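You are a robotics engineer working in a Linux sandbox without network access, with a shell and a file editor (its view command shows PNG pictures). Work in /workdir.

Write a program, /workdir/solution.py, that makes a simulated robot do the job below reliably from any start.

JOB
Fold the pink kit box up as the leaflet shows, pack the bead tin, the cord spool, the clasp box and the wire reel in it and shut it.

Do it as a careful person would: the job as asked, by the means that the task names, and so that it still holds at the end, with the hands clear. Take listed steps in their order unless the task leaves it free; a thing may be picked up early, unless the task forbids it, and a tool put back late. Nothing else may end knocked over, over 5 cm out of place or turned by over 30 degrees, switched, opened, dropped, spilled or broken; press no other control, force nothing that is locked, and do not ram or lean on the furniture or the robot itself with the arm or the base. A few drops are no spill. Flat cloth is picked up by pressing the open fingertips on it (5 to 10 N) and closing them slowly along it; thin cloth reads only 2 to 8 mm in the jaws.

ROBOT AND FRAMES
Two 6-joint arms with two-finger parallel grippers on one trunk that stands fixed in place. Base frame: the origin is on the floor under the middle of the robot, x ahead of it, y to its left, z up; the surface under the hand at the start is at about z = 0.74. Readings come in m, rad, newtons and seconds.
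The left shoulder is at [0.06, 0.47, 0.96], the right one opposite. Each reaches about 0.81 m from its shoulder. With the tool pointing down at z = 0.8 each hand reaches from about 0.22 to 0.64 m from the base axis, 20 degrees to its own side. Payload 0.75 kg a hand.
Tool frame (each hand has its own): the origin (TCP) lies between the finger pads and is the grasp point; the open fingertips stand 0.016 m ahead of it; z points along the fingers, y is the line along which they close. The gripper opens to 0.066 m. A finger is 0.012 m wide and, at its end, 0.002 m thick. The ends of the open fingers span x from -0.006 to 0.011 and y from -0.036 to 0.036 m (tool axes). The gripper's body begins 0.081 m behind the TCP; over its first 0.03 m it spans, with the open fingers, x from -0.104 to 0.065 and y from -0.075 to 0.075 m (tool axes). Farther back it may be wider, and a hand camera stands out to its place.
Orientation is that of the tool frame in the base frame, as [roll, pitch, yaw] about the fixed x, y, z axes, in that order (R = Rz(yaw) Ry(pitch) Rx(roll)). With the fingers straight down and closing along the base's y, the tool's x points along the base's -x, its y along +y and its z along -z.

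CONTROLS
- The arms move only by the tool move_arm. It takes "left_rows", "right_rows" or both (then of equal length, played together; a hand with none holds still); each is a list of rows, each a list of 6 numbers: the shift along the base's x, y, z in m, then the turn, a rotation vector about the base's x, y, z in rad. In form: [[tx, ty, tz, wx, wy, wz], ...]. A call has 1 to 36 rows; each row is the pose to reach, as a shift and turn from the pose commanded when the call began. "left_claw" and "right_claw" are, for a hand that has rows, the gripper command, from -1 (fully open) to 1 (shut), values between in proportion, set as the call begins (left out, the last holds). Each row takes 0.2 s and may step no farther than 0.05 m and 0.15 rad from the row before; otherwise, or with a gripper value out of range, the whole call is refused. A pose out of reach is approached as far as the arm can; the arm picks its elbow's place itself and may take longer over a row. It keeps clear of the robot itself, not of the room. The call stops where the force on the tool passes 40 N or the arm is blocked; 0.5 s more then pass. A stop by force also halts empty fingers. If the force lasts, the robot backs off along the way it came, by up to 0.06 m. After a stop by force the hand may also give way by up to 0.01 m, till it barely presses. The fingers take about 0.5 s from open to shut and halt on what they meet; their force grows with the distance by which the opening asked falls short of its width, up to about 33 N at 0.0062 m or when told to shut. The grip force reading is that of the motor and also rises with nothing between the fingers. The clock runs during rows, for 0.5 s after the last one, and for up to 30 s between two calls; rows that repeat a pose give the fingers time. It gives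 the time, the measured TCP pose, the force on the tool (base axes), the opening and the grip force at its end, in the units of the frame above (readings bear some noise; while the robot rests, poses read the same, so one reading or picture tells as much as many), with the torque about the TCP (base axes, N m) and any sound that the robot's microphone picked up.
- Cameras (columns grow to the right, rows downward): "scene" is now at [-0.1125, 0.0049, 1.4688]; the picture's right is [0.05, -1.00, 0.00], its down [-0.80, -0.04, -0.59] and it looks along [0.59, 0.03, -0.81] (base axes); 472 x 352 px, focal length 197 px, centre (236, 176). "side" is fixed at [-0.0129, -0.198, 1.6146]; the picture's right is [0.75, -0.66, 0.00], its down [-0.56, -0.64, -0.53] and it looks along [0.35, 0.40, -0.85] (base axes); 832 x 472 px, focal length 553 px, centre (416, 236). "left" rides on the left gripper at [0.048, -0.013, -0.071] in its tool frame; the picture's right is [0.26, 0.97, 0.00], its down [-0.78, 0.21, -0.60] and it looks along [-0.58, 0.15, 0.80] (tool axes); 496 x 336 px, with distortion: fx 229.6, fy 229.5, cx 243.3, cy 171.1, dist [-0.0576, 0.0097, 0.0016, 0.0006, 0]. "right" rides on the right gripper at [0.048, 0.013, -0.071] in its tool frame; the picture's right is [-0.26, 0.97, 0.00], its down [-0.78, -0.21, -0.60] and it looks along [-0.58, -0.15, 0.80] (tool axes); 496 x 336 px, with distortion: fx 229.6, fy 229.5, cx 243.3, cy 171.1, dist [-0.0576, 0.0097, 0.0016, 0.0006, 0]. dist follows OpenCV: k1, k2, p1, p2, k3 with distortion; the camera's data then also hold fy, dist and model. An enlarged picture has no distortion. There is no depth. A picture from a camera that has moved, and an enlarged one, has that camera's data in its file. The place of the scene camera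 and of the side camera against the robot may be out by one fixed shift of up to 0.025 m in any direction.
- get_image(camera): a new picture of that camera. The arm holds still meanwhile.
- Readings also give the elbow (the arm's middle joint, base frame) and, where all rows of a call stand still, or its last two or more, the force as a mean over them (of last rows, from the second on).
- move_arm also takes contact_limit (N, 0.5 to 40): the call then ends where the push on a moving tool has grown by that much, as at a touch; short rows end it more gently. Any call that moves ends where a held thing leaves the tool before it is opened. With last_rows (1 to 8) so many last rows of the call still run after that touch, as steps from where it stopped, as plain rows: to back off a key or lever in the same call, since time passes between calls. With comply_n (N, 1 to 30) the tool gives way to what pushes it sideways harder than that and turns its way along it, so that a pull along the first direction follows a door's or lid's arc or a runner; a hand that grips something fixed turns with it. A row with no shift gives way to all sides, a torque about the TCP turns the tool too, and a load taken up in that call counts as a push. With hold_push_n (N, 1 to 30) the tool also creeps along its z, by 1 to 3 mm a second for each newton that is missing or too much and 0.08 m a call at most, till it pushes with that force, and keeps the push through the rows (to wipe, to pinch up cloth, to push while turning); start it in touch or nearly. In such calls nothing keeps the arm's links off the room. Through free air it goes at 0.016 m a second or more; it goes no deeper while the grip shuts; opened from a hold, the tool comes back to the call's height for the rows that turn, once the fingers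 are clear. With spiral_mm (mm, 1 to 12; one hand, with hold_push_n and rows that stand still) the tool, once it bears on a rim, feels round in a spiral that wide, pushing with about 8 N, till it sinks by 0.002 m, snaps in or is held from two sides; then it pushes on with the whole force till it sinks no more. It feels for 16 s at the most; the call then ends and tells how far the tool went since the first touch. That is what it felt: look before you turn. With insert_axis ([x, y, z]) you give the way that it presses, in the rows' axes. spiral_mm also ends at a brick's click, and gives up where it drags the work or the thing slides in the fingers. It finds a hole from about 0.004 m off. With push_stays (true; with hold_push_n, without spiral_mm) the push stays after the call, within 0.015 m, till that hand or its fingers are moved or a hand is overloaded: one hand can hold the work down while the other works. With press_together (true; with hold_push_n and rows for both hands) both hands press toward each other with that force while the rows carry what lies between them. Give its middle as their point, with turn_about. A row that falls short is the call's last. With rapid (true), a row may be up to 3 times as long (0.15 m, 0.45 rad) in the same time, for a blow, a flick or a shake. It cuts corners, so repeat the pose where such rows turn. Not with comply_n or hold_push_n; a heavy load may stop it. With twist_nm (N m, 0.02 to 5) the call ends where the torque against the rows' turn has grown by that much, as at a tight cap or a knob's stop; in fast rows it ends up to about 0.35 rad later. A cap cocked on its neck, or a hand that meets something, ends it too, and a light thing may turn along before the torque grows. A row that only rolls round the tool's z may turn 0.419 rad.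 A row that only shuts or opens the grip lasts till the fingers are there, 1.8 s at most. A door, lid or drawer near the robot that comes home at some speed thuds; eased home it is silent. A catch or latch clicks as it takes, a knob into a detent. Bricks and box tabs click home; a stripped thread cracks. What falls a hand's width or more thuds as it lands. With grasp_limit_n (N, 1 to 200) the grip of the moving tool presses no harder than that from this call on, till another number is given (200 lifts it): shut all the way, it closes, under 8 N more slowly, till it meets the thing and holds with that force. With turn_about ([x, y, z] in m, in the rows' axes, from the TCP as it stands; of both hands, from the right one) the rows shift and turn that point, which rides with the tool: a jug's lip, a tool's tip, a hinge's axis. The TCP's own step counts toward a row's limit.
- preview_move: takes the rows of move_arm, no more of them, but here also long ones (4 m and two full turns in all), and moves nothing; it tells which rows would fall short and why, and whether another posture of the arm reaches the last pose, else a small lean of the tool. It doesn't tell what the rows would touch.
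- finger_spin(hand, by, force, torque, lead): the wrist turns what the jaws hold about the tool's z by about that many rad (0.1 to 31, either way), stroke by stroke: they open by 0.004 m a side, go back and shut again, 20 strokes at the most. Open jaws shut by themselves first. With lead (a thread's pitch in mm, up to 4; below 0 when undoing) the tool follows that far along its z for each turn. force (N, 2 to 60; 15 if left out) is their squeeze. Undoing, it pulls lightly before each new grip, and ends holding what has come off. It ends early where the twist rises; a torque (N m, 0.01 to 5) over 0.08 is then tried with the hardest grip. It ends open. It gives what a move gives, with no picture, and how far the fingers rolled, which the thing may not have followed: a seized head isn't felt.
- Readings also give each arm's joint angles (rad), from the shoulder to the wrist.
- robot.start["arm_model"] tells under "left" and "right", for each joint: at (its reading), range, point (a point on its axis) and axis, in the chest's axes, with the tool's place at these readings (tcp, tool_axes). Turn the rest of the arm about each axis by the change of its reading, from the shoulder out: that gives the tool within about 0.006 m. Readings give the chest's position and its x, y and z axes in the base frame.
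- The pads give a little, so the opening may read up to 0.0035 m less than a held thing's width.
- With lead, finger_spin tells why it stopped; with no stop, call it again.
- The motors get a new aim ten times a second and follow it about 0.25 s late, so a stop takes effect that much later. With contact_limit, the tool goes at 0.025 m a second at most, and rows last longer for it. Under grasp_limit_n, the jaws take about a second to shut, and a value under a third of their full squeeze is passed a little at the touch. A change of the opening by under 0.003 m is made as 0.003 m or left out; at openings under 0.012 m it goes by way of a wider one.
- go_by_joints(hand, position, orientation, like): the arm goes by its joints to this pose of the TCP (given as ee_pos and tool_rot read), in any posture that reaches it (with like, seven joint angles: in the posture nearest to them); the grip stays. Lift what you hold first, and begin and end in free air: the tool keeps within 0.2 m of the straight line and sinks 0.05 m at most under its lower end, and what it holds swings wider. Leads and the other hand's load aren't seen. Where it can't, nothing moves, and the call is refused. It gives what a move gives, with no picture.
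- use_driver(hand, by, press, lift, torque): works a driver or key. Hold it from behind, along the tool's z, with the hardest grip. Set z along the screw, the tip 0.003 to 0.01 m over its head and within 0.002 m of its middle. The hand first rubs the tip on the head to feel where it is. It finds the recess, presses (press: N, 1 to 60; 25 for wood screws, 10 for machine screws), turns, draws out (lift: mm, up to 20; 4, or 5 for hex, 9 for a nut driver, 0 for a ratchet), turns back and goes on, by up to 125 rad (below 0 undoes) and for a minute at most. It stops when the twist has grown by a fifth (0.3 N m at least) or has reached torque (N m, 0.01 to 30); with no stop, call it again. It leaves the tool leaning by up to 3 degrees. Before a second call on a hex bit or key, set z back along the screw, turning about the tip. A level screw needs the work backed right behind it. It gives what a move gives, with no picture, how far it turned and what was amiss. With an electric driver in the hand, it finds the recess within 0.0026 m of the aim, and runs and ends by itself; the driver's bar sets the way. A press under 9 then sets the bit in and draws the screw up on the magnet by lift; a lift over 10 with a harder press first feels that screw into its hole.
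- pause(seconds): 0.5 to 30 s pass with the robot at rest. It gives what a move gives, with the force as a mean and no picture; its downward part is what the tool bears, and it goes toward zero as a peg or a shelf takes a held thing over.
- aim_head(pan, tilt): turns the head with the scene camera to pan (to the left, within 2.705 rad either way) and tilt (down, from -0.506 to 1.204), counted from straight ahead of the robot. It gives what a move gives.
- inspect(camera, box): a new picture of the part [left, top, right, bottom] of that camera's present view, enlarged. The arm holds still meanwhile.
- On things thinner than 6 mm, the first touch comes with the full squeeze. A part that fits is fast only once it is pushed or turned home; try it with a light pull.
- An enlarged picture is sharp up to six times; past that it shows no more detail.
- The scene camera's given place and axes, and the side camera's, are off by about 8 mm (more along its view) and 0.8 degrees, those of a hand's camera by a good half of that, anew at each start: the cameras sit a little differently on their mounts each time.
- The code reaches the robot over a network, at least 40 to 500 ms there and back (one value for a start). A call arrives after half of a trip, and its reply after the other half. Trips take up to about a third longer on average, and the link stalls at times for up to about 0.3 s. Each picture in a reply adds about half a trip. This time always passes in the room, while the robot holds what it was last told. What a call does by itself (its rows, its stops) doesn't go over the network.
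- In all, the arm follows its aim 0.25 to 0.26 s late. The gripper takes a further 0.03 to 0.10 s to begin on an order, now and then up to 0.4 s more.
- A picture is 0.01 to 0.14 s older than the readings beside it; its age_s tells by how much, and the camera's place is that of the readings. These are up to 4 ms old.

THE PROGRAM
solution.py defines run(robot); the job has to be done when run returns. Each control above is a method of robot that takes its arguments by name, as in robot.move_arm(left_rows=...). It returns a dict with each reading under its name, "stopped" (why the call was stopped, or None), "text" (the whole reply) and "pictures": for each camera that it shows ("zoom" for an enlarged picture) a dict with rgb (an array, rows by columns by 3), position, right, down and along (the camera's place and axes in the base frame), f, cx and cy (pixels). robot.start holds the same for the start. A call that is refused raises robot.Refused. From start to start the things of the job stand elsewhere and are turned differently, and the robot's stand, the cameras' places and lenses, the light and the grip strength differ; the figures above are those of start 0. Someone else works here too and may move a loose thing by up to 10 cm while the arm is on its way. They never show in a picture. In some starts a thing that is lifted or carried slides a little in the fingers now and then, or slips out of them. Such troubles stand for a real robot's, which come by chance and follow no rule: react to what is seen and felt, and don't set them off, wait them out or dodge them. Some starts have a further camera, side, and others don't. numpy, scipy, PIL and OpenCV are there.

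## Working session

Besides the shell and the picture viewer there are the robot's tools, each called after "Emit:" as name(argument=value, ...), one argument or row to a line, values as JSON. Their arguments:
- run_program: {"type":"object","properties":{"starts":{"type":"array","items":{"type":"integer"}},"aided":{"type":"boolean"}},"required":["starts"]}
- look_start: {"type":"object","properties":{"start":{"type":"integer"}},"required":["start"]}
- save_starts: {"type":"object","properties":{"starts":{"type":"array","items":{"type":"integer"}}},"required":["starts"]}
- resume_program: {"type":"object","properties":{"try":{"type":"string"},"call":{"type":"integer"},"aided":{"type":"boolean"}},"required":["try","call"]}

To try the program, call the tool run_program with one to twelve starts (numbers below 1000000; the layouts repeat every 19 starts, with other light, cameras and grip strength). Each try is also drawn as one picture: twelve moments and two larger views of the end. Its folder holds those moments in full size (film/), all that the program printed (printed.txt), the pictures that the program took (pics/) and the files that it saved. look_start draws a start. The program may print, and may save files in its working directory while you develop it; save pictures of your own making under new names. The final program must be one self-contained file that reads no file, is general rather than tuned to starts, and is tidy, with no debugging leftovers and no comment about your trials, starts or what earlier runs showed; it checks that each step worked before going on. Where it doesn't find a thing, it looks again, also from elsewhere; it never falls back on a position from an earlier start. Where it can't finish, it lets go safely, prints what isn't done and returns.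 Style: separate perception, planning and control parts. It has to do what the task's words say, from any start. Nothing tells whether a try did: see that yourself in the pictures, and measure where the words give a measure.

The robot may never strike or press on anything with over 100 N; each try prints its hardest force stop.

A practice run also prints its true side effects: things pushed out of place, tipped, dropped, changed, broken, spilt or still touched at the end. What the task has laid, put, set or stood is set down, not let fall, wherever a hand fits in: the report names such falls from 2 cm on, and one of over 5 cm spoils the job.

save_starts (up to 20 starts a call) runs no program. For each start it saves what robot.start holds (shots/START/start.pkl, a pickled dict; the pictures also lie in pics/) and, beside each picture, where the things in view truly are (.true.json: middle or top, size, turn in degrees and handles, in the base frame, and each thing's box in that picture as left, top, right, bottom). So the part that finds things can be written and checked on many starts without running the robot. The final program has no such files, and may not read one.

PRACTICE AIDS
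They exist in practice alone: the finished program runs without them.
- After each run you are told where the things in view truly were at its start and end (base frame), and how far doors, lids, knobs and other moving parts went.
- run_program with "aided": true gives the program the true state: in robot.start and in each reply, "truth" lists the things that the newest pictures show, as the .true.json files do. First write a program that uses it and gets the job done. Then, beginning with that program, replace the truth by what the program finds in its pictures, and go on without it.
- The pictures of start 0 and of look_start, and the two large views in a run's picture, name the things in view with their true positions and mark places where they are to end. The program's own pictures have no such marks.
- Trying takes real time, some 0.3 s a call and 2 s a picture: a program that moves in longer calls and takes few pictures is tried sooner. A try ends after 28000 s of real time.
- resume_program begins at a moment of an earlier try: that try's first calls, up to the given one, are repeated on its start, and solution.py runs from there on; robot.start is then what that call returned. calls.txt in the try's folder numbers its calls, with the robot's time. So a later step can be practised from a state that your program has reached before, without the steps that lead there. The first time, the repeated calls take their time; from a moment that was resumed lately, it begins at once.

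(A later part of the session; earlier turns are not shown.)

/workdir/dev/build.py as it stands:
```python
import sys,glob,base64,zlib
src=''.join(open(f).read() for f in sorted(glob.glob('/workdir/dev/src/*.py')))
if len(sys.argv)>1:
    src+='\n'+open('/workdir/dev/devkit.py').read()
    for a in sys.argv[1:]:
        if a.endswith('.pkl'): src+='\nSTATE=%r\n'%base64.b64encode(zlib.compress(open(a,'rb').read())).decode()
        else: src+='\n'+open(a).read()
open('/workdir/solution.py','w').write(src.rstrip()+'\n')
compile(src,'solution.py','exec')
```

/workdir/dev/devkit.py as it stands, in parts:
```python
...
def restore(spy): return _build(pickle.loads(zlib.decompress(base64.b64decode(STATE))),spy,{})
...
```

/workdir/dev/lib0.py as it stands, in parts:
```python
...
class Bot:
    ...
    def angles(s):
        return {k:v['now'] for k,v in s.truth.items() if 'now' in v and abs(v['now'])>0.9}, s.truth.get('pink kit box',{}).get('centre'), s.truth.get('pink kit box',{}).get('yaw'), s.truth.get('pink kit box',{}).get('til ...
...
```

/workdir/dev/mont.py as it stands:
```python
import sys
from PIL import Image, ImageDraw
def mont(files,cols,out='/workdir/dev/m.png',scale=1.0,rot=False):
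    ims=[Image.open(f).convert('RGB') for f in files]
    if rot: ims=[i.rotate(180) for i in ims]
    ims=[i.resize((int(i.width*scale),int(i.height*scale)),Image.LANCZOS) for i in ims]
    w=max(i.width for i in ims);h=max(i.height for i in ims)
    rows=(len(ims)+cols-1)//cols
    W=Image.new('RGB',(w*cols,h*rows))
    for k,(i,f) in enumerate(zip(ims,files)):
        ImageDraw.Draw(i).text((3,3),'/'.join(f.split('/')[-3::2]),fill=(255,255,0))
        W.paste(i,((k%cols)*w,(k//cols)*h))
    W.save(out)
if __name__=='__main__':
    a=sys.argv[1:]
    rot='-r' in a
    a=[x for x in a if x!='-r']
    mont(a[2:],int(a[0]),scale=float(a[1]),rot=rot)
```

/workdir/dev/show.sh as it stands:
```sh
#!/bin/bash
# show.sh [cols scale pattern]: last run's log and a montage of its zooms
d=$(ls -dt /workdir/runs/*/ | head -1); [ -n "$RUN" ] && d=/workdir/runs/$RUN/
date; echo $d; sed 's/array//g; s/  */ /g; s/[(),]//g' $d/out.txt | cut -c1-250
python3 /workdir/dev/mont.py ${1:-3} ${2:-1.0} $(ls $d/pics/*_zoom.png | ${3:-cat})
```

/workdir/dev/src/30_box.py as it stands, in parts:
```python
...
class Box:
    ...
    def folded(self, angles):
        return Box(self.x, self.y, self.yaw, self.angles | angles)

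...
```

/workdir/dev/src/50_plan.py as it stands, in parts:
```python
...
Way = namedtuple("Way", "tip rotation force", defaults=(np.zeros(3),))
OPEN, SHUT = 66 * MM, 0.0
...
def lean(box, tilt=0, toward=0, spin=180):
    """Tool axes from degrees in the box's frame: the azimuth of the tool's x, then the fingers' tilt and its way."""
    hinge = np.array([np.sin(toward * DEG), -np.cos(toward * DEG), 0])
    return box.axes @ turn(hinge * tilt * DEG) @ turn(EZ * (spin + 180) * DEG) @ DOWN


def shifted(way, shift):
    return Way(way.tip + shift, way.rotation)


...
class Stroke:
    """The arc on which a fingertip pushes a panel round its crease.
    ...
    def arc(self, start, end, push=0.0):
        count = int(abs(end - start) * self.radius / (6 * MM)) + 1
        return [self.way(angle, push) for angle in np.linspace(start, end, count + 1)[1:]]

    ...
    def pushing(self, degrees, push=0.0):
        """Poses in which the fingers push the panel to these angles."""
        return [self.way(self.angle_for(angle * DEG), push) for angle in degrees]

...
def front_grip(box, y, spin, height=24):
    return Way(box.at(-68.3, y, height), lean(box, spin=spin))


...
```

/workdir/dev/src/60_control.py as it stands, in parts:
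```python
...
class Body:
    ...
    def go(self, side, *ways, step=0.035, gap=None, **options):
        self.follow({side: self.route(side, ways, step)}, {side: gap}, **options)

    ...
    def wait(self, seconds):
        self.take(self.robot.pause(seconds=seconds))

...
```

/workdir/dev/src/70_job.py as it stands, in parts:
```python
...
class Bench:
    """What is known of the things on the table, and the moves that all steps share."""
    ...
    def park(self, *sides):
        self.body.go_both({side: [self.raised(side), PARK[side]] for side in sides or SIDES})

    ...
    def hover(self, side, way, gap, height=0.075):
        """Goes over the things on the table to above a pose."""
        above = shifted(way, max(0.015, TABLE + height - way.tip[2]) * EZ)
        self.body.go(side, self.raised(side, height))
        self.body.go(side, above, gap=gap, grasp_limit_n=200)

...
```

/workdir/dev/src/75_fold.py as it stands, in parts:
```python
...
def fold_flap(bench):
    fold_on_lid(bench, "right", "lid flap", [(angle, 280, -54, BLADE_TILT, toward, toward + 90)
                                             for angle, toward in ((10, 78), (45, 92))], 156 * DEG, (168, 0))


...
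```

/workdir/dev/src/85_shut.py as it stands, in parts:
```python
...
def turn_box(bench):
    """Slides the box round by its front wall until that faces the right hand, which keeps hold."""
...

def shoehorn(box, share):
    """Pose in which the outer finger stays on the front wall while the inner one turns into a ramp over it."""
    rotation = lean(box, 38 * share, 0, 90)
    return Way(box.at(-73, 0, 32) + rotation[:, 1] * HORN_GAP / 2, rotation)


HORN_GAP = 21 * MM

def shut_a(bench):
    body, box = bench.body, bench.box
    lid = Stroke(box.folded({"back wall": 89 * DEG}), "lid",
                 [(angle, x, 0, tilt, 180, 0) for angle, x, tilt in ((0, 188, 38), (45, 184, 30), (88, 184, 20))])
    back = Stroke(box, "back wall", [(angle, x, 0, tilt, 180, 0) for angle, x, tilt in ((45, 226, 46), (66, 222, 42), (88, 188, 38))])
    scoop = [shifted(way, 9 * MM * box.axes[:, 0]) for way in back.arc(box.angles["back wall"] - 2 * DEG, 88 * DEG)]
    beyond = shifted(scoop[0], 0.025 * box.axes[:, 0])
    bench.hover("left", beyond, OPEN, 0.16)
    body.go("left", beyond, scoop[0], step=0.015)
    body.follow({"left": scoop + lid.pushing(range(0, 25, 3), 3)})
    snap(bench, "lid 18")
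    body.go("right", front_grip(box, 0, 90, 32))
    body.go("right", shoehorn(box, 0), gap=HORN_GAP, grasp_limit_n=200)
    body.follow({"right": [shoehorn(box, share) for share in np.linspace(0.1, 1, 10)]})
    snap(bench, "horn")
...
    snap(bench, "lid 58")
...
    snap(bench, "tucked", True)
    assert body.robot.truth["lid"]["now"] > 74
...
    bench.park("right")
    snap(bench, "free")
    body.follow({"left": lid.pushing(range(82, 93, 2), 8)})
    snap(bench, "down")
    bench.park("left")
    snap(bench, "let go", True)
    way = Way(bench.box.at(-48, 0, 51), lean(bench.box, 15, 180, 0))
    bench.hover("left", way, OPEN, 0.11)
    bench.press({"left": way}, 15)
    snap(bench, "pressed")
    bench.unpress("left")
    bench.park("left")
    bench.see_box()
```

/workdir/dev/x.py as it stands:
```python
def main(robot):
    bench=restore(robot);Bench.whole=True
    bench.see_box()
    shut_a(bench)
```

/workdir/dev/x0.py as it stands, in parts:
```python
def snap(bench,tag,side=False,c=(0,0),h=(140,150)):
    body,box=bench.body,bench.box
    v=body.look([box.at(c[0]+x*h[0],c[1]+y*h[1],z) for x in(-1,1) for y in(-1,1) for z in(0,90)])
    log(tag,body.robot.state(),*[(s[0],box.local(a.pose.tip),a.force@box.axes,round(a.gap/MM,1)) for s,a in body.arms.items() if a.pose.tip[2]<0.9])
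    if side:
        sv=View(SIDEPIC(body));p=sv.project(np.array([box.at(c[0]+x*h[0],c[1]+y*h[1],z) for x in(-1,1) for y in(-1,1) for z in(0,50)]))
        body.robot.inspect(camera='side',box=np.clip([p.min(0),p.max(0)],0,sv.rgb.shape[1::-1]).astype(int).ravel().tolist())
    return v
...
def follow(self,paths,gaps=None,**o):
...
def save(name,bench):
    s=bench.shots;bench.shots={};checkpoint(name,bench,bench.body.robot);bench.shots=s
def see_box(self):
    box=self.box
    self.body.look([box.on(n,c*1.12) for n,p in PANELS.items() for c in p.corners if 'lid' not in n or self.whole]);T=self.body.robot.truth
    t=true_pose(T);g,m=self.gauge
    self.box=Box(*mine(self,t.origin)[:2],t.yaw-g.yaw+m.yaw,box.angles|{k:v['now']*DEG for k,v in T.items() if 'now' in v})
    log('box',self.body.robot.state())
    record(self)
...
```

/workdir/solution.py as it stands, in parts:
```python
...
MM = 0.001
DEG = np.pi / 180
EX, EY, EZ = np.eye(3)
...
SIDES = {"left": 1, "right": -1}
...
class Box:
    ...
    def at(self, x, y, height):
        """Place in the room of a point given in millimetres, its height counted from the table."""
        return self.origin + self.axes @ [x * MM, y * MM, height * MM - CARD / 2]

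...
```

Emit:
resume_program(
  try="047_start7",
  call=427,
  aided=true,
)

```text
start 7: the program ran to its end; ended at 862 s after 28 calls; force stops 0; side effects: kit board was pushed out of place; kit box lid is still touched; picture: runs/055_start7/film.png
truly, at the start (base frame, m): pink kit box middle [0.348, 0.189, 0.741], turned -125.0 degrees; bead tin middle [0.381, -0.132, 0.759], turned -5.0 degrees; pink kit box inside top [0.349, 0.188, 0.743], turned -125.0 degrees; cord spool middle [0.302, -0.125, 0.759], turned -5.0 degrees; clasp box middle [0.294, -0.204, 0.759], turned -5.0 degrees; wire reel middle [0.374, -0.212, 0.758], turned -5.0 degrees; pink kit box right side middle [0.284, 0.099, 0.741], turned to 0.0 degrees (shut 90.0, open 0.0); pink kit box right back ear middle [0.361, 0.044, 0.741], turned to 0.0 degrees (shut 90.0, open 0.0); pink kit box back wall middle [0.425, 0.134, 0.741], turned to -0.0 degrees (shut 90.0, open 0.0); goods board middle [0.338, -0.168, 0.745], turned -5.0 degrees; pink kit box right front ear middle [0.204, 0.155, 0.741], turned to -0.0 degrees (shut 90.0, open 0.0); pink kit box front wall middle [0.27, 0.244, 0.741], turned to -0.0 degrees (shut 90.0, open 0.0); pink kit box right lid wing middle [0.443, -0.002, 0.741], turned to 0.0 degrees (shut 90.0, open 0.0); pink kit box wall top middle [0.248, 0.259, 0.741], turned to -0.0 degrees (shut 90.0, open 0.0); pink kit box lid middle [0.499, 0.081, 0.741], turned to 0.0 degrees (shut 90.0, open 0.0); pink kit box left side middle [0.411, 0.278, 0.741], turned to 0.0 degrees (shut 90.0, open 0.0)
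truly, at the end (base frame, m): pink kit box middle [0.349, 0.023, 0.741], turned 0.0 degrees; bead tin middle [0.367, -0.331, 0.759], turned -5.0 degrees; cord spool middle [0.287, -0.324, 0.759], turned -5.0 degrees; clasp box middle [0.28, -0.404, 0.759], turned -5.0 degrees; wire reel middle [0.36, -0.41, 0.758], turned -5.0 degrees; pink kit box lid middle [0.349, 0.03, 0.809], turned to 71.8 degrees (shut 90.0, open 0.0); pink kit box wall top middle [0.348, -0.046, 0.789], turned to 79.8 degrees (shut 90.0, open 0.0); pink kit box lid flap middle [0.348, -0.038, 0.81], turned to 93.6 degrees (shut 90.0, open 0.0); pink kit box front wall middle [0.348, -0.049, 0.765], turned to 89.5 degrees (shut 90.0, open 0.0); pink kit box inner wall middle [0.348, -0.042, 0.767], turned to 99.2 degrees (shut 90.0, open 0.0); pink kit box back wall middle [0.349, 0.094, 0.765], turned to 90.6 degrees (shut 90.0, open 0.0); pink kit box left back ear middle [0.288, 0.091, 0.765], turned to 90.1 degrees (shut 90.0, open 0.0); pink kit box left lid wing middle [0.267, 0.022, 0.793], turned to 90.1 degrees (shut 90.0, open 0.0); pink kit box right back ear middle [0.409, 0.09, 0.765], turned to 91.4 degrees (shut 90.0, open 0.0); pink kit box right lid wing middle [0.431, 0.022, 0.793], turned to 87.9 degrees (shut 90.0, open 0.0); pink kit box left side middle [0.262, 0.023, 0.765], turned to 88.8 degrees (shut 90.0, open 0.0)
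truly, parts that move: pink kit box right side turns from 90 (shut) to 0 (open) degrees: 0 at the start, 0 to 88.8 on the way, 88.8 at the end; pink kit box right back ear turns from 90 (shut) to 0 (open) degrees: 0 at the start, 0 to 91.5 on the way, 91.4 at the end; pink kit box back wall turns from 90 (shut) to 0 (open) degrees: -0 at the start, -0 to 90.6 on the way, 90.6 at the end; pink kit box right front ear turns from 90 (shut) to 0 (open) degrees: -0 at the start, -0 to -0 on the way, -0 at the end; pink kit box front wall turns from 90 (shut) to 0 (open) degrees: -0 at the start, -0 to 90.3 on the way, 89.5 at the end; pink kit box right lid wing turns from 90 (shut) to 0 (open) degrees: 0 at the start, 0 to 88 on the way, 87.9 at the end; pink kit box wall top turns from 90 (shut) to 0 (open) degrees: -0 at the start, -0 to 80.4 on the way, 79.8 at the end; pink kit box lid turns from 90 (shut) to 0 (open) degrees: 0 at the start, 0 to 71.9 on the way, 71.8 at the end
EXC
```

```bash
cd /workdir; dev/show.sh 4 0.45 "tail -n 12"
```

```text
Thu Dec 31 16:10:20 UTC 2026
/workdir/runs/055_start7/
box [428 t0] fw=90 iw=99 lbe=85 llw=90 ls=89 rbe=91 rlw=88 rs=89 wt=80 [0.35 -0.025 0.741] 1.0 tilt 0
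box [435 t830] bw=42 fw=90 iw=100 lbe=85 llw=90 ls=89 lf=94 rbe=91 rs=89 wt=80 [0.344 0.034 0.741] 90.0 tilt 0
CHECKPOINT turned call 435
lid 18 [440 t844] bw=91 fw=90 iw=100 llw=90 ls=89 l=16 lf=94 rlw=88 rs=89 wt=80 [0.344 0.034 0.742] 90.0 tilt 1 'l' [ 56.8 0.5 114.8] [5.9 4.2 1.3] 65.9 'r' [-69.4 1.  30.3] [-1.7 1.4 9.1] 8.6
horn [444 t850] bw=90 fw=90 iw=99 lbe=90 llw=90 l=8 lf=94 rbe=91 rlw=88 wt=80 [0.349 0.038 0.758] 90.0 tilt 13 'l' [ 54.1 1.6 115.2] [4.1 2.8 0.8] 65.9 'r' [-67.5 -0.9 39.4] [-0.2 -1.3 2.1] 26.9
lid 58 [446 t853] bw=91 fw=90 iw=99 lbe=90 llw=90 l=58 lf=94 rbe=92 rlw=88 wt=80 [0.352 0.031 0.746] 90.0 tilt 4 'l' [22.4 -2.9 82.6] [7.8 3.2 2.4] 65.9 'r' [-70.5 -4.9 38.9] [-1.5 -1.  2.2] 26.6
free [448 t855] bw=90 fw=90 iw=99 lbe=90 llw=90 l=54 lf=94 rbe=92 rlw=88 wt=80 [0.349 0.024 0.741] 90.0 tilt 0 'l' [18.  2.1 82.7] [4.8 2.4 2. ] 65.9 'r' [-95.4 -0.  56.3] [ 2.7 -2.2 -4.1] 26.6
CHECKPOINT ajar call 448
lid 68 [450 t858] bw=90 fw=90 iw=99 lbe=90 llw=90 l=58 lf=94 rbe=91 rlw=88 wt=80 [0.349 0.023 0.741] 90.0 tilt 0 'l' [21.9 0.2 74.6] [3.6 2.9 2.9] 65.9 'r' [-95.7 0.2 56.4] [ 3.  -3.5 -3.8] 26.6
tucked [454 t861] bw=91 fw=90 iw=99 lbe=90 llw=90 l=72 lf=94 rbe=91 rlw=88 wt=80 [0.349 0.023 0.741] 90.0 tilt 0 'l' [21.1 0.3 63.3] [5.5 4.2 5.3] 65.9 'r' [-95.9 0.3 57. ] [ 2.4 -2.6 -2.6] 26.6
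Traceback most recent call last:
 File "solution.py" line 1270 in run
 try: mainSpyrobot
 ~~~~^^^^^^^^^^^^
 File "solution.py" line 1371 in main
 shut_abench
 ~~~~~~^^^^^^^
 File "solution.py" line 1214 in shut_a
 assert body.robot.truth["lid"]["now"] > 80
 ^^^^^^^^^^^^^^^^^^^^^^^^^^^^^^^^^^^
AssertionError
```

```bash
cd /workdir
python3 - <<'E'
p='dev/src/85_shut.py';s=open(p).read()
s=s.replace("52 * share, 0, 90","38 * share, 0, 90").replace("HORN_GAP = 27","HORN_GAP = 21").replace("range(0, 19, 3), 3)","range(0, 25, 3), 3)")
a=s.index('    body.follow({"left": lid.pushing(range(22, 59');b=s.index('    snap(bench, "down")')
s=s[:a]+'''    body.follow({"left": lid.pushing(range(26, 59, 4), 3.5)})
    snap(bench, "lid 58")
    body.follow({"left": lid.pushing(range(60, 71, 2), 5)})
    snap(bench, "lid 70", True)
    body.follow({"left": lid.pushing(range(72, 81, 2), 8)})
    snap(bench, "tucked", True)
    assert body.robot.truth["lid"]["now"] > 74
    horn = bench.arms["right"].target
    body.go("right", shifted(horn, -0.04 * horn.rotation[:, 2]), step=0.007)
    bench.park("right")
    snap(bench, "free")
    body.follow({"left": lid.pushing(range(82, 93, 2), 8)})
'''+s[b:]
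open(p,'w').write(s)
open('dev/x.py','w').write('''def main(robot):
    bench=restore(robot);Bench.whole=True
    bench.see_box()
    shut_a(bench)
''')
E
python3 dev/build.py dev/x0.py dev/x.py runs/055_start7/ck_turned.pkl
```

```text
(no output)
```

Emit:
resume_program(
  try="055_start7",
  call=435,
  aided=true,
)

```text
start 7: the program ran to its end; ended at 861 s after 19 calls; force stops 0; side effects: kit board was pushed out of place; kit box front is still touched; kit box inner is still touched; kit box lid is still touched; kit box flap is still touched; picture: runs/056_start7/film.png
truly, at the start (base frame, m): pink kit box middle [0.348, 0.189, 0.741], turned -125.0 degrees; bead tin middle [0.381, -0.132, 0.759], turned -5.0 degrees; pink kit box inside top [0.349, 0.188, 0.743], turned -125.0 degrees; cord spool middle [0.302, -0.125, 0.759], turned -5.0 degrees; clasp box middle [0.294, -0.204, 0.759], turned -5.0 degrees; wire reel middle [0.374, -0.212, 0.758], turned -5.0 degrees; pink kit box right side middle [0.284, 0.099, 0.741], turned to 0.0 degrees (shut 90.0, open 0.0); pink kit box right back ear middle [0.361, 0.044, 0.741], turned to 0.0 degrees (shut 90.0, open 0.0); pink kit box back wall middle [0.425, 0.134, 0.741], turned to -0.0 degrees (shut 90.0, open 0.0); goods board middle [0.338, -0.168, 0.745], turned -5.0 degrees; pink kit box right front ear middle [0.204, 0.155, 0.741], turned to -0.0 degrees (shut 90.0, open 0.0); pink kit box front wall middle [0.27, 0.244, 0.741], turned to -0.0 degrees (shut 90.0, open 0.0); pink kit box right lid wing middle [0.443, -0.002, 0.741], turned to 0.0 degrees (shut 90.0, open 0.0); pink kit box wall top middle [0.248, 0.259, 0.741], turned to -0.0 degrees (shut 90.0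, open 0.0); pink kit box lid middle [0.499, 0.081, 0.741], turned to 0.0 degrees (shut 90.0, open 0.0); pink kit box left side middle [0.411, 0.278, 0.741], turned to 0.0 degrees (shut 90.0, open 0.0)
truly, at the end (base frame, m): pink kit box middle [0.355, 0.026, 0.741], turned 0.0 degrees; bead tin middle [0.367, -0.331, 0.759], turned -5.0 degrees; cord spool middle [0.287, -0.324, 0.759], turned -5.0 degrees; clasp box middle [0.28, -0.404, 0.759], turned -5.0 degrees; wire reel middle [0.36, -0.41, 0.758], turned -5.0 degrees; pink kit box wall top middle [0.355, -0.043, 0.789], turned to 79.9 degrees (shut 90.0, open 0.0); pink kit box lid middle [0.355, 0.035, 0.815], turned to 66.2 degrees (shut 90.0, open 0.0); pink kit box front wall middle [0.355, -0.046, 0.765], turned to 89.5 degrees (shut 90.0, open 0.0); pink kit box inner wall middle [0.355, -0.039, 0.767], turned to 99.1 degrees (shut 90.0, open 0.0); pink kit box lid flap middle [0.355, -0.03, 0.822], turned to 99.8 degrees (shut 90.0, open 0.0); pink kit box left lid wing middle [0.273, 0.026, 0.8], turned to 90.1 degrees (shut 90.0, open 0.0); pink kit box back wall middle [0.354, 0.097, 0.765], turned to 90.6 degrees (shut 90.0, open 0.0); pink kit box left back ear middle [0.294, 0.094, 0.765], turned to 90.2 degrees (shut 90.0, open 0.0); pink kit box right lid wing middle [0.437, 0.026, 0.8], turned to 88.0 degrees (shut 90.0, open 0.0); pink kit box left side middle [0.268, 0.025, 0.765], turned to 88.8 degrees (shut 90.0, open 0.0); pink kit box right back ear middle [0.415, 0.094, 0.765], turned to 91.1 degrees (shut 90.0, open 0.0)
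truly, parts that move: pink kit box right side turns from 90 (shut) to 0 (open) degrees: 0 at the start, 0 to 88.8 on the way, 88.8 at the end; pink kit box right back ear turns from 90 (shut) to 0 (open) degrees: 0 at the start, 0 to 91.1 on the way, 91.1 at the end; pink kit box back wall turns from 90 (shut) to 0 (open) degrees: -0 at the start, -0 to 90.6 on the way, 90.6 at the end; pink kit box right front ear turns from 90 (shut) to 0 (open) degrees: -0 at the start, -0 to -0 on the way, -0 at the end; pink kit box front wall turns from 90 (shut) to 0 (open) degrees: -0 at the start, -0 to 90.1 on the way, 89.5 at the end; pink kit box right lid wing turns from 90 (shut) to 0 (open) degrees: 0 at the start, 0 to 88 on the way, 88 at the end; pink kit box wall top turns from 90 (shut) to 0 (open) degrees: -0 at the start, -0 to 80.4 on the way, 79.9 at the end; pink kit box lid turns from 90 (shut) to 0 (open) degrees: 0 at the start, 0 to 66.2 on the way, 66.2 at the end
EXC
```

```bash
cd /workdir; dev/show.sh 4 0.45 "tail -n 12"
```

```text
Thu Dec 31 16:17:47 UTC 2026
/workdir/runs/056_start7/
box [436 t0] bw=42 fw=90 iw=100 lbe=85 llw=90 ls=89 lf=94 rbe=91 rs=89 wt=80 [0.344 0.034 0.741] 90.0 tilt 0
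lid 18 [441 t845] bw=91 fw=90 iw=100 llw=90 ls=89 l=22 lf=94 rlw=88 rs=89 wt=80 [0.344 0.034 0.742] 90.0 tilt 0 'l' [ 49.2 1.6 111.6] [5.8 3.4 0.9] 65.9 'r' [-69.5 1.  30.4] [-1.1 1.7 8.5] 8.6
horn [445 t851] bw=91 fw=90 iw=99 lbe=90 llw=90 l=23 lf=82 rlw=88 rs=89 wt=80 [0.35 0.033 0.743] 90.0 tilt 1 'l' [ 47.4 2.2 112.2] [4.6 2.2 2. ] 65.9 'r' [-67.3 -1.2 36.3] [ 2.8 -3.7 -3.3] 20.8
lid 58 [447 t854] bw=91 fw=90 iw=99 lbe=90 llw=90 ls=89 l=57 lf=82 rlw=88 wt=80 [0.35 0.032 0.741] 90.0 tilt 0 'l' [17.  2.3 84.6] [6.  3.5 5.1] 65.9 'r' [-67.7 -1.6 36.5] [ 2.3 -3.2 -3.7] 20.5
lid 70 [449 t856] bw=91 fw=90 iw=99 lbe=90 llw=90 ls=89 l=65 lf=100 rlw=88 wt=80 [0.352 0.03 0.741] 90.0 tilt 0 'l' [10.8 0.5 76.3] [8.  4.2 8.3] 65.9 'r' [-70.  -3.2 36.1] [ 0.2 -2.7 -5.6] 20.2
tucked [453 t860] bw=91 fw=90 iw=99 lbe=90 llw=90 ls=89 l=66 lf=100 rlw=88 wt=80 [0.355 0.026 0.741] 90.0 tilt 0 'l' [ 5.9 -2.5 75.5] [12.6 6.8 20.3] 65.9 'r' [-74.8 -6.  34.3] [-1.5 -3.3 -7.3] 19.5
Traceback most recent call last:
 File "solution.py" line 1269 in run
 try: mainSpyrobot
 ~~~~^^^^^^^^^^^^
 File "solution.py" line 1368 in main
 shut_abench
 ~~~~~~^^^^^^^
 File "solution.py" line 1210 in shut_a
 assert body.robot.truth["lid"]["now"] > 74
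 ^^^^^^^^^^^^^^^^^^^^^^^^^^^^^^^^^^^
AssertionError
```

```bash
cd /workdir
python3 - <<'E'
p='dev/src/85_shut.py';s=open(p).read()
s=s.replace("38 * share, 0, 90","52 * share, 0, 90").replace("HORN_GAP = 21","HORN_GAP = 27").replace("range(0, 25, 3), 3)","range(0, 17, 4), 3)")
a=s.index('    body.follow({"left": lid.pushing(range(26, 59');b=s.index('    snap(bench, "down")')
s=s[:a]+'''    body.follow({"left": lid.pushing(range(18, 59, 4), 3.5)})
    snap(bench, "lid 58")
    body.go("right", shifted(bench.arms["right"].target, 0.03 * (0.5 * EZ - box.axes[:, 0])), step=0.007)


def shut_b(bench):
    body = bench.body
    bench.see_box()
    box = bench.box.folded({"back wall": 90 * DEG})
    lid = Stroke(box, "lid", [(angle, x, 0, tilt, 180, 0) for angle, x, tilt in ((55, 180, 28), (66, 168, 24), (88, 168, 20))])
    body.follow({"left": lid.pushing(range(58, 69, 2), 5)})
    snap(bench, "lid 68")

    def nudge(x, z, push):
        return Way(box.at(x, 0, z), lean(box, 48, 0, 90), push * box.axes[:, 0])
    body.go("right", nudge(-85, 76, 0), gap=SHUT)
    body.go("right", nudge(-64, 76, 0), nudge(-52, 76, 5), step=0.004)
    snap(bench, "nudged", True)
    body.follow({"left": lid.pushing(range(70, 81, 2), 7), "right": [nudge(x, z, 5) for x, z in np.linspace((-52, 73), (-55, 55), 6)]})
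    snap(bench, "tucked", True)
    assert body.robot.truth["lid"]["now"] > 74
    body.go("right", nudge(-60, 57, 0), nudge(-90, 70, 0), step=0.007)
    bench.park("right")
    snap(bench, "free")
    body.follow({"left": lid.pushing(range(82, 93, 2), 9)})
'''+s[b:]
open(p,'w').write(s)
open('dev/x.py','w').write('''def main(robot):
    bench=restore(robot);Bench.whole=True
    shut_b(bench)
''')
E
python3 dev/build.py dev/x0.py dev/x.py runs/055_start7/ck_ajar.pkl
```

```text
(no output)
```

Emit:
resume_program(
  try="055_start7",
  call=448,
  aided=true,
)

```text
start 7: the program ran to its end; ended at 898 s after 29 calls; force stops 0; side effects: kit board was pushed out of place; picture: runs/057_start7/film.png
truly, at the start (base frame, m): pink kit box middle [0.348, 0.189, 0.741], turned -125.0 degrees; bead tin middle [0.381, -0.132, 0.759], turned -5.0 degrees; pink kit box inside top [0.349, 0.188, 0.743], turned -125.0 degrees; cord spool middle [0.302, -0.125, 0.759], turned -5.0 degrees; clasp box middle [0.294, -0.204, 0.759], turned -5.0 degrees; wire reel middle [0.374, -0.212, 0.758], turned -5.0 degrees; pink kit box right side middle [0.284, 0.099, 0.741], turned to 0.0 degrees (shut 90.0, open 0.0); pink kit box right back ear middle [0.361, 0.044, 0.741], turned to 0.0 degrees (shut 90.0, open 0.0); pink kit box back wall middle [0.425, 0.134, 0.741], turned to -0.0 degrees (shut 90.0, open 0.0); goods board middle [0.338, -0.168, 0.745], turned -5.0 degrees; pink kit box right front ear middle [0.204, 0.155, 0.741], turned to -0.0 degrees (shut 90.0, open 0.0); pink kit box front wall middle [0.27, 0.244, 0.741], turned to -0.0 degrees (shut 90.0, open 0.0); pink kit box right lid wing middle [0.443, -0.002, 0.741], turned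 to 0.0 degrees (shut 90.0, open 0.0); pink kit box wall top middle [0.248, 0.259, 0.741], turned to -0.0 degrees (shut 90.0, open 0.0); pink kit box lid middle [0.499, 0.081, 0.741], turned to 0.0 degrees (shut 90.0, open 0.0); pink kit box left side middle [0.411, 0.278, 0.741], turned to 0.0 degrees (shut 90.0, open 0.0)
truly, at the end (base frame, m): pink kit box middle [0.357, -0.125, 0.742], turned 0.0 degrees; bead tin middle [0.367, -0.331, 0.759], turned -5.0 degrees; pink kit box inside top [0.357, -0.124, 0.743], turned 0.0 degrees; cord spool middle [0.287, -0.324, 0.759], turned -5.0 degrees; clasp box middle [0.28, -0.404, 0.759], turned -5.0 degrees; wire reel middle [0.36, -0.41, 0.758], turned -5.0 degrees; pink kit box wall top middle [0.356, -0.194, 0.789], turned to 79.8 degrees (shut 90.0, open 0.0); pink kit box front wall middle [0.356, -0.197, 0.765], turned to 89.5 degrees (shut 90.0, open 0.0); pink kit box inner wall middle [0.356, -0.19, 0.767], turned to 99.2 degrees (shut 90.0, open 0.0); goods board middle [0.323, -0.367, 0.745], turned -5.0 degrees; pink kit box lid flap middle [0.357, -0.059, 0.902], turned to 92.9 degrees (shut 90.0, open 0.0); pink kit box left side middle [0.27, -0.125, 0.765], turned to 89.7 degrees (shut 90.0, open 0.0); pink kit box left lid wing middle [0.275, -0.048, 0.84], turned to 89.9 degrees (shut 90.0, open 0.0); pink kit box right side middle [0.443, -0.126, 0.765], turned to 89.7 degrees (shut 90.0, open 0.0); pink kit box lid middle [0.357, -0.03, 0.84], turned to 54.4 degrees (shut 90.0, open 0.0); pink kit box right lid wing middle [0.439, -0.048, 0.84], turned to 87.9 degrees (shut 90.0, open 0.0)
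truly, parts that move: pink kit box right side turns from 90 (shut) to 0 (open) degrees: 0 at the start, 0 to 89.7 on the way, 89.7 at the end; pink kit box right back ear turns from 90 (shut) to 0 (open) degrees: 0 at the start, 0 to 91.5 on the way, 90.1 at the end; pink kit box back wall turns from 90 (shut) to 0 (open) degrees: -0 at the start, -0 to 90.6 on the way, 44.2 at the end; pink kit box right front ear turns from 90 (shut) to 0 (open) degrees: -0 at the start, -0 to -0 on the way, -0 at the end; pink kit box front wall turns from 90 (shut) to 0 (open) degrees: -0 at the start, -0 to 90.3 on the way, 89.5 at the end; pink kit box right lid wing turns from 90 (shut) to 0 (open) degrees: 0 at the start, 0 to 88 on the way, 87.9 at the end; pink kit box wall top turns from 90 (shut) to 0 (open) degrees: -0 at the start, -0 to 80.4 on the way, 79.8 at the end; pink kit box lid turns from 90 (shut) to 0 (open) degrees: 0 at the start, 0 to 94.2 on the way, 54.4 at the end
```

```bash
cd /workdir; dev/show.sh 4 0.45 "tail -n 12"
```

```text
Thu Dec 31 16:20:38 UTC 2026
/workdir/runs/057_start7/
box [449 t0] bw=90 fw=90 iw=99 lbe=90 llw=90 l=54 lf=94 rbe=92 rlw=88 wt=80 [0.349 0.023 0.741] 90.0 tilt 0
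lid 68 [451 t858] bw=90 fw=90 iw=99 lbe=90 llw=90 l=66 lf=94 rbe=91 rlw=88 wt=80 [0.351 0.016 0.741] 89.0 tilt 0 'l' [21.8 3.5 69.7] [3.5 3.4 4.2] 65.9 'r' [-85.8 3.8 56.6] [ 2.2 -3.1 -2.5] 26.6
nudged [454 t862] bw=90 fw=90 iw=99 lbe=90 llw=90 l=67 lf=138 rbe=91 rlw=88 wt=80 [0.351 0.016 0.741] 89.0 tilt 0 'l' [21.4 3.3 68.8] [4.2 2.2 3.5] 65.9 'r' [-50.5 1.3 74.7] [-5.7 2.5 1.9] 0.0
tucked [458 t866] bw=88 fw=90 iw=99 lbe=89 llw=90 l=80 lf=127 rbe=91 rlw=88 wt=80 [0.351 0.016 0.741] 89.0 tilt 0 'l' [20.5 3.1 61.2] [ 5.9 4.9 10. ] 65.9 'r' [-55.9 2.2 51.1] [-4.  1.2 1. ] 0.0
free [462 t873] bw=87 iw=99 lbe=89 llw=90 ls=89 l=87 lf=94 rbe=91 rlw=88 wt=80 [0.351 0.016 0.741] 89.0 tilt 0 'l' [20.3 3.  56.4] [3.5 2.1 3. ] 65.9
down [464 t875] bw=89 iw=99 lbe=91 llw=90 ls=90 l=94 lf=94 rbe=91 rlw=88 wt=80 [0.351 0.017 0.741] 89.0 tilt 0 'l' [19.3 3.  50.3] [4.3 3.8 7.5] 65.9
let go [466 t880] bw=52 fw=90 iw=99 lbe=87 llw=90 l=55 lf=93 rlw=88 wt=80 [0.351 0.011 0.742] 91.0 tilt 0
pressed [474 t891] bw=42 lbe=86 llw=90 ls=90 l=68 lf=93 rbe=90 rlw=88 rs=90 wt=80 [0.357 -0.125 0.741] 90.0 tilt 0 'l' [-34.2 5.5 25.2] [-1.8 -1.8 2.1] 65.9
box [477 t897] fw=90 iw=99 llw=90 ls=90 l=54 lf=93 rlw=88 rs=90 wt=80 [0.357 -0.125 0.742] 90.0 tilt 0
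```

```bash
cd /workdir
python3 - <<'E'
p='dev/src/75_fold.py';s=open(p).read()
s=s.replace("156 * DEG, (168, 0))","92 * DEG, (168, 0))")
open(p,'w').write(s)
p='dev/src/85_shut.py';s=open(p).read()
a=s.index('def shoehorn')
s=s[:a]+'''def fence(box, tilt, x=-73, height=32, push=0):
    """Pose with the right hand's lower fingertip on the front wall and its upper one over that wall."""
    rotation = lean(box, tilt, 0, 90)
    return Way(box.at(x, 0, height) + rotation[:, 1] * FENCE_GAP / 2, rotation, push * box.axes[:, 0])


FENCE_GAP = 31 * MM


def lid_stroke(box):
    return Stroke(box.folded({"back wall": 90 * DEG}), "lid",
                  [(angle, x, 0, tilt, 180, 0) for angle, x, tilt in ((0, 188, 38), (45, 182, 30), (66, 172, 24), (88, 172, 20))])


def shut_a(bench):
    body, box = bench.body, bench.box
    lid = lid_stroke(box)
    back = Stroke(box, "back wall", [(angle, x, 0, tilt, 180, 0) for angle, x, tilt in ((45, 226, 46), (66, 222, 42), (88, 188, 38))])
    scoop = [shifted(way, 9 * MM * box.axes[:, 0]) for way in back.arc(box.angles["back wall"] - 2 * DEG, 88 * DEG)]
    beyond = shifted(scoop[0], 0.025 * box.axes[:, 0])
    bench.hover("left", beyond, OPEN, 0.19)
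    body.go("left", beyond, scoop[0], step=0.015)
    body.follow({"left": scoop + lid.pushing(range(0, 21, 4), 3)})
    snap(bench, "lid 20")
    body.go("right", front_grip(box, 0, 90, 32))
    body.go("right", fence(box, 0), gap=FENCE_GAP, grasp_limit_n=200)
    body.follow({"right": [fence(box, tilt) for tilt in np.linspace(6, 60, 10)]})
    snap(bench, "fence")
    body.follow({"left": lid.pushing(range(22, 59, 4), 3.5)})
    snap(bench, "lid 58")
    body.go("right", fence(box, 60, -115, 38), step=0.008)
    body.follow({"left": lid.pushing(range(60, 69, 2), 4)})
    bench.see_box()
    save("ajar", bench)


def shut_b(bench):
    body, box = bench.body, bench.box
    lid = lid_stroke(box)
    body.go("right", fence(box, 62, -112, 75), fence(box, 62, -92, 75), step=0.012)
    body.go("right", fence(box, 62, -86, 60), fence(box, 62, -79, 49, 2), fence(box, 62, -72, 44, 6), step=0.004)
    snap(bench, "nudged", True)
    body.follow({"left": lid.pushing(range(70, 81, 2), 7),
                 "right": [fence(box, tilt, -72, height, 6) for tilt, height in np.linspace((62, 41), (66, 26), 6)]})
    snap(bench, "tucked", True)
    assert body.robot.truth["lid"]["now"] > 74
    body.go("right", fence(box, 64, -78, 28), fence(box, 55, -110, 40), step=0.007)
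    bench.park("right")
    snap(bench, "free")
    body.follow({"left": lid.pushing(range(82, 93, 2), 9)})
'''+s[s.index('    snap(bench, "down")'):]
s=s.replace('''    snap(bench, "down")
''','''    body.wait(6)
    snap(bench, "down")
''').replace('''    snap(bench, "let go", True)
''','''    snap(bench, "let go", True)
    assert body.robot.truth["lid"]["now"] > 74
''')
s+='''    for _ in range(2):
        body.wait(20)
        bench.see_box()
'''
open(p,'w').write(s)
open('dev/x.py','w').write('''def main(robot):
    bench=restore(robot);Bench.whole=True
    bench.box.angles["back wall"]=42*DEG
    bench.see_box()
    turn_box(bench);save("turned",bench)
    shut_a(bench)
    shut_b(bench)
''')
E
python3 dev/build.py dev/x0.py dev/x.py runs/045_start7/ck_back.pkl
```

```text
(no output)
```

Emit:
resume_program(
  try="045_start7",
  call=427,
  aided=true,
)

```text
start 7: the program ran to its end; ended at 869 s after 28 calls; force stops 1, the hardest at 42 N; side effects: kit board was pushed out of place; kit box front is still touched; kit box roll is still touched; kit box lid is still touched; picture: runs/058_start7/film.png
truly, at the start (base frame, m): pink kit box middle [0.348, 0.189, 0.741], turned -125.0 degrees; bead tin middle [0.381, -0.132, 0.759], turned -5.0 degrees; pink kit box inside top [0.349, 0.188, 0.743], turned -125.0 degrees; cord spool middle [0.302, -0.125, 0.759], turned -5.0 degrees; clasp box middle [0.294, -0.204, 0.759], turned -5.0 degrees; wire reel middle [0.374, -0.212, 0.758], turned -5.0 degrees; pink kit box right side middle [0.284, 0.099, 0.741], turned to 0.0 degrees (shut 90.0, open 0.0); pink kit box right back ear middle [0.361, 0.044, 0.741], turned to 0.0 degrees (shut 90.0, open 0.0); pink kit box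 back wall middle [0.425, 0.134, 0.741], turned to -0.0 degrees (shut 90.0, open 0.0); goods board middle [0.338, -0.168, 0.745], turned -5.0 degrees; pink kit box right front ear middle [0.204, 0.155, 0.741], turned to -0.0 degrees (shut 90.0, open 0.0); pink kit box front wall middle [0.27, 0.244, 0.741], turned to -0.0 degrees (shut 90.0, open 0.0); pink kit box right lid wing middle [0.443, -0.002, 0.741], turned to 0.0 degrees (shut 90.0, open 0.0); pink kit box wall top middle [0.248, 0.259, 0.741], turned to -0.0 degrees (shut 90.0, open 0.0); pink kit box lid middle [0.499, 0.081, 0.741], turned to 0.0 degrees (shut 90.0, open 0.0); pink kit box left side middle [0.411, 0.278, 0.741], turned to 0.0 degrees (shut 90.0, open 0.0)
truly, at the end (base frame, m): pink kit box middle [0.366, -0.004, 0.741], turned 0.0 degrees; bead tin middle [0.367, -0.331, 0.759], turned -5.0 degrees; pink kit box inside top [0.366, -0.003, 0.743], turned 0.0 degrees; cord spool middle [0.287, -0.324, 0.759], turned -5.0 degrees; clasp box middle [0.28, -0.404, 0.759], turned -5.0 degrees; wire reel middle [0.36, -0.41, 0.758], turned -5.0 degrees; pink kit box wall top middle [0.367, -0.072, 0.789], turned to 79.6 degrees (shut 90.0, open 0.0); pink kit box lid middle [0.366, 0.021, 0.838], turned to 41.7 degrees (shut 90.0, open 0.0); pink kit box front wall middle [0.367, -0.076, 0.765], turned to 90.5 degrees (shut 90.0, open 0.0); pink kit box inner wall middle [0.367, -0.069, 0.766], turned to 99.3 degrees (shut 90.0, open 0.0); pink kit box back wall middle [0.366, 0.067, 0.765], turned to 90.9 degrees (shut 90.0, open 0.0); pink kit box left front ear middle [0.309, -0.073, 0.766], turned to 90.9 degrees (shut 90.0, open 0.0); pink kit box lid flap middle [0.367, -0.042,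 0.883], turned to 56.3 degrees (shut 90.0, open 0.0); pink kit box left back ear middle [0.305, 0.06, 0.766], turned to 98.1 degrees (shut 90.0, open 0.0); pink kit box left lid wing middle [0.278, 0.006, 0.828], turned to 71.1 degrees (shut 90.0, open 0.0); pink kit box right back ear middle [0.427, 0.06, 0.765], turned to 99.3 degrees (shut 90.0, open 0.0)
truly, parts that move: pink kit box right side turns from 90 (shut) to 0 (open) degrees: 0 at the start, 0 to 145.8 on the way, 88.8 at the end; pink kit box right back ear turns from 90 (shut) to 0 (open) degrees: 0 at the start, -26.9 to 155.4 on the way, 99.3 at the end; pink kit box back wall turns from 90 (shut) to 0 (open) degrees: -0 at the start, -1 to 91 on the way, 90.9 at the end; pink kit box right front ear turns from 90 (shut) to 0 (open) degrees: -0 at the start, -26.9 to 153.1 on the way, 90.1 at the end; pink kit box front wall turns from 90 (shut) to 0 (open) degrees: -0 at the start, -0 to 91.4 on the way, 90.5 at the end; pink kit box right lid wing turns from 90 (shut) to 0 (open) degrees: 0 at the start, 0 to 154.2 on the way, 90.5 at the end; pink kit box wall top turns from 90 (shut) to 0 (open) degrees: -0 at the start, -0 to 96.6 on the way, 79.6 at the end; pink kit box lid turns from 90 (shut) to 0 (open) degrees: 0 at the start, -0.7 to 42.3 on the way, 41.7 at the end
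EXC
```

```bash
cd /workdir; dev/show.sh 4 0.45 "tail -n 12"
```

```text
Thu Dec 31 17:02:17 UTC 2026
/workdir/runs/058_start7/
box [428 t0] fw=90 iw=99 llw=72 ls=89 rbe=91 rfe=90 rlw=90 rs=89 wt=80 [0.35 -0.031 0.741] 1.0 tilt 0
box [435 t833] fw=90 iw=100 lbe=85 lfe=90 ls=89 lf=56 rbe=91 rfe=90 rs=89 wt=80 [0.345 0.035 0.742] 90.0 tilt 0
CHECKPOINT turned call 435
lid 20 [440 t848] bw=91 fw=90 iw=100 lfe=90 llw=72 l=16 lf=56 rfe=90 rlw=90 wt=80 [0.348 0.03 0.742] 90.0 tilt 0 'l' [ 52.6 1.2 112.3] [7.2 3.2 0.9] 65.9 'r' [-73.5 -1.5 30.2] [ 0.  -1.  9.7] 8.6
fence [444 t853] bw=91 fw=90 iw=99 lbe=90 lfe=90 llw=72 l=12 rfe=90 rlw=90 wt=80 [0.348 0.037 0.757] 90.0 tilt 13 'l' [ 50.5 1.7 113.4] [5.2 2.8 2. ] 65.9 'r' [-68.7 -0.5 41.2] [-1.3 -0.8 0.7] 31.0
lid 58 [446 t856] bw=91 fw=90 iw=99 lbe=100 lfe=90 llw=72 l=42 rbe=100 rfe=90 wt=80 [0.36 0.023 0.741] 91.0 tilt 0 'l' [35.9 -9.  78.5] [16.5 4.7 7.4] 65.9 'r' [-78.6 -12.3 39.4] [-6.9 -1.1 0.7] 31.4
box [449 t861] bw=91 fw=90 iw=99 lbe=92 lfe=90 llw=71 l=42 rbe=93 rfe=90 wt=80 [0.35 0.004 0.741] 90.0 tilt 0
CHECKPOINT ajar call 449
nudged [452 t866] bw=91 fw=91 iw=99 lbe=92 lfe=91 llw=71 l=42 lf=56 rfe=90 wt=80 [0.352 0.005 0.741] 90.0 tilt 0 'l' [48.9 3.9 78.3] [ 7.7 3.3 12.3] 65.9 'r' [-64.9 1.  62.1] [-16.2 7.7 10.8] 30.1
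 >> 455 stopped in row 3 left hand: the force on the tool passed its limit at 42 N the readings are from after the stop; the commanded pose is now the measured one
Traceback most recent call last:
 File "solution.py" line 1288 in run
 try: mainSpyrobot
 ~~~~^^^^^^^^^^^^
 File "solution.py" line 1390 in main
 shut_bbench
 ~~~~~~^^^^^^^
 File "solution.py" line 1222 in shut_b
 body.follow{"left": lid.pushingrange70 81 2 7
 ~~~~~~~~~~~^^^^^^^^^^^^^^^^^^^^^^^^^^^^^^^^^^^^^^^^^^^
 "right": [fencebox tilt -72 height 6 for tilt height in np.linspace62 41 66 26 6]}
 ^^^^^^^^^^^^^^^^^^^^^^^^^^^^^^^^^^^^^^^^^^^^^^^^^^^^^^^^^^^^^^^^^^^^^^^^^^^^^^^^^^^^^^^^^^^^^^^^^^^^
 File "solution.py" line 1347 in follow
 _followselfpathsgaps**o
 ~~~~~~~^^^^^^^^^^^^^^^^^^^^^
 File "solution.py" line 699 in follow
 played = self.play{side: poses[:MOST_ROWS] for side poses in aims.items} options carrying
 File "solution.py" line 722 in play
 raise Failedf"a move was cut short: {why}"
<run_path>.Failed: a move was cut short: stopped in row 3 left hand: the force on the tool passed its limit at 42 N the readings are from after the stop; the commanded pose is now the measured one
```

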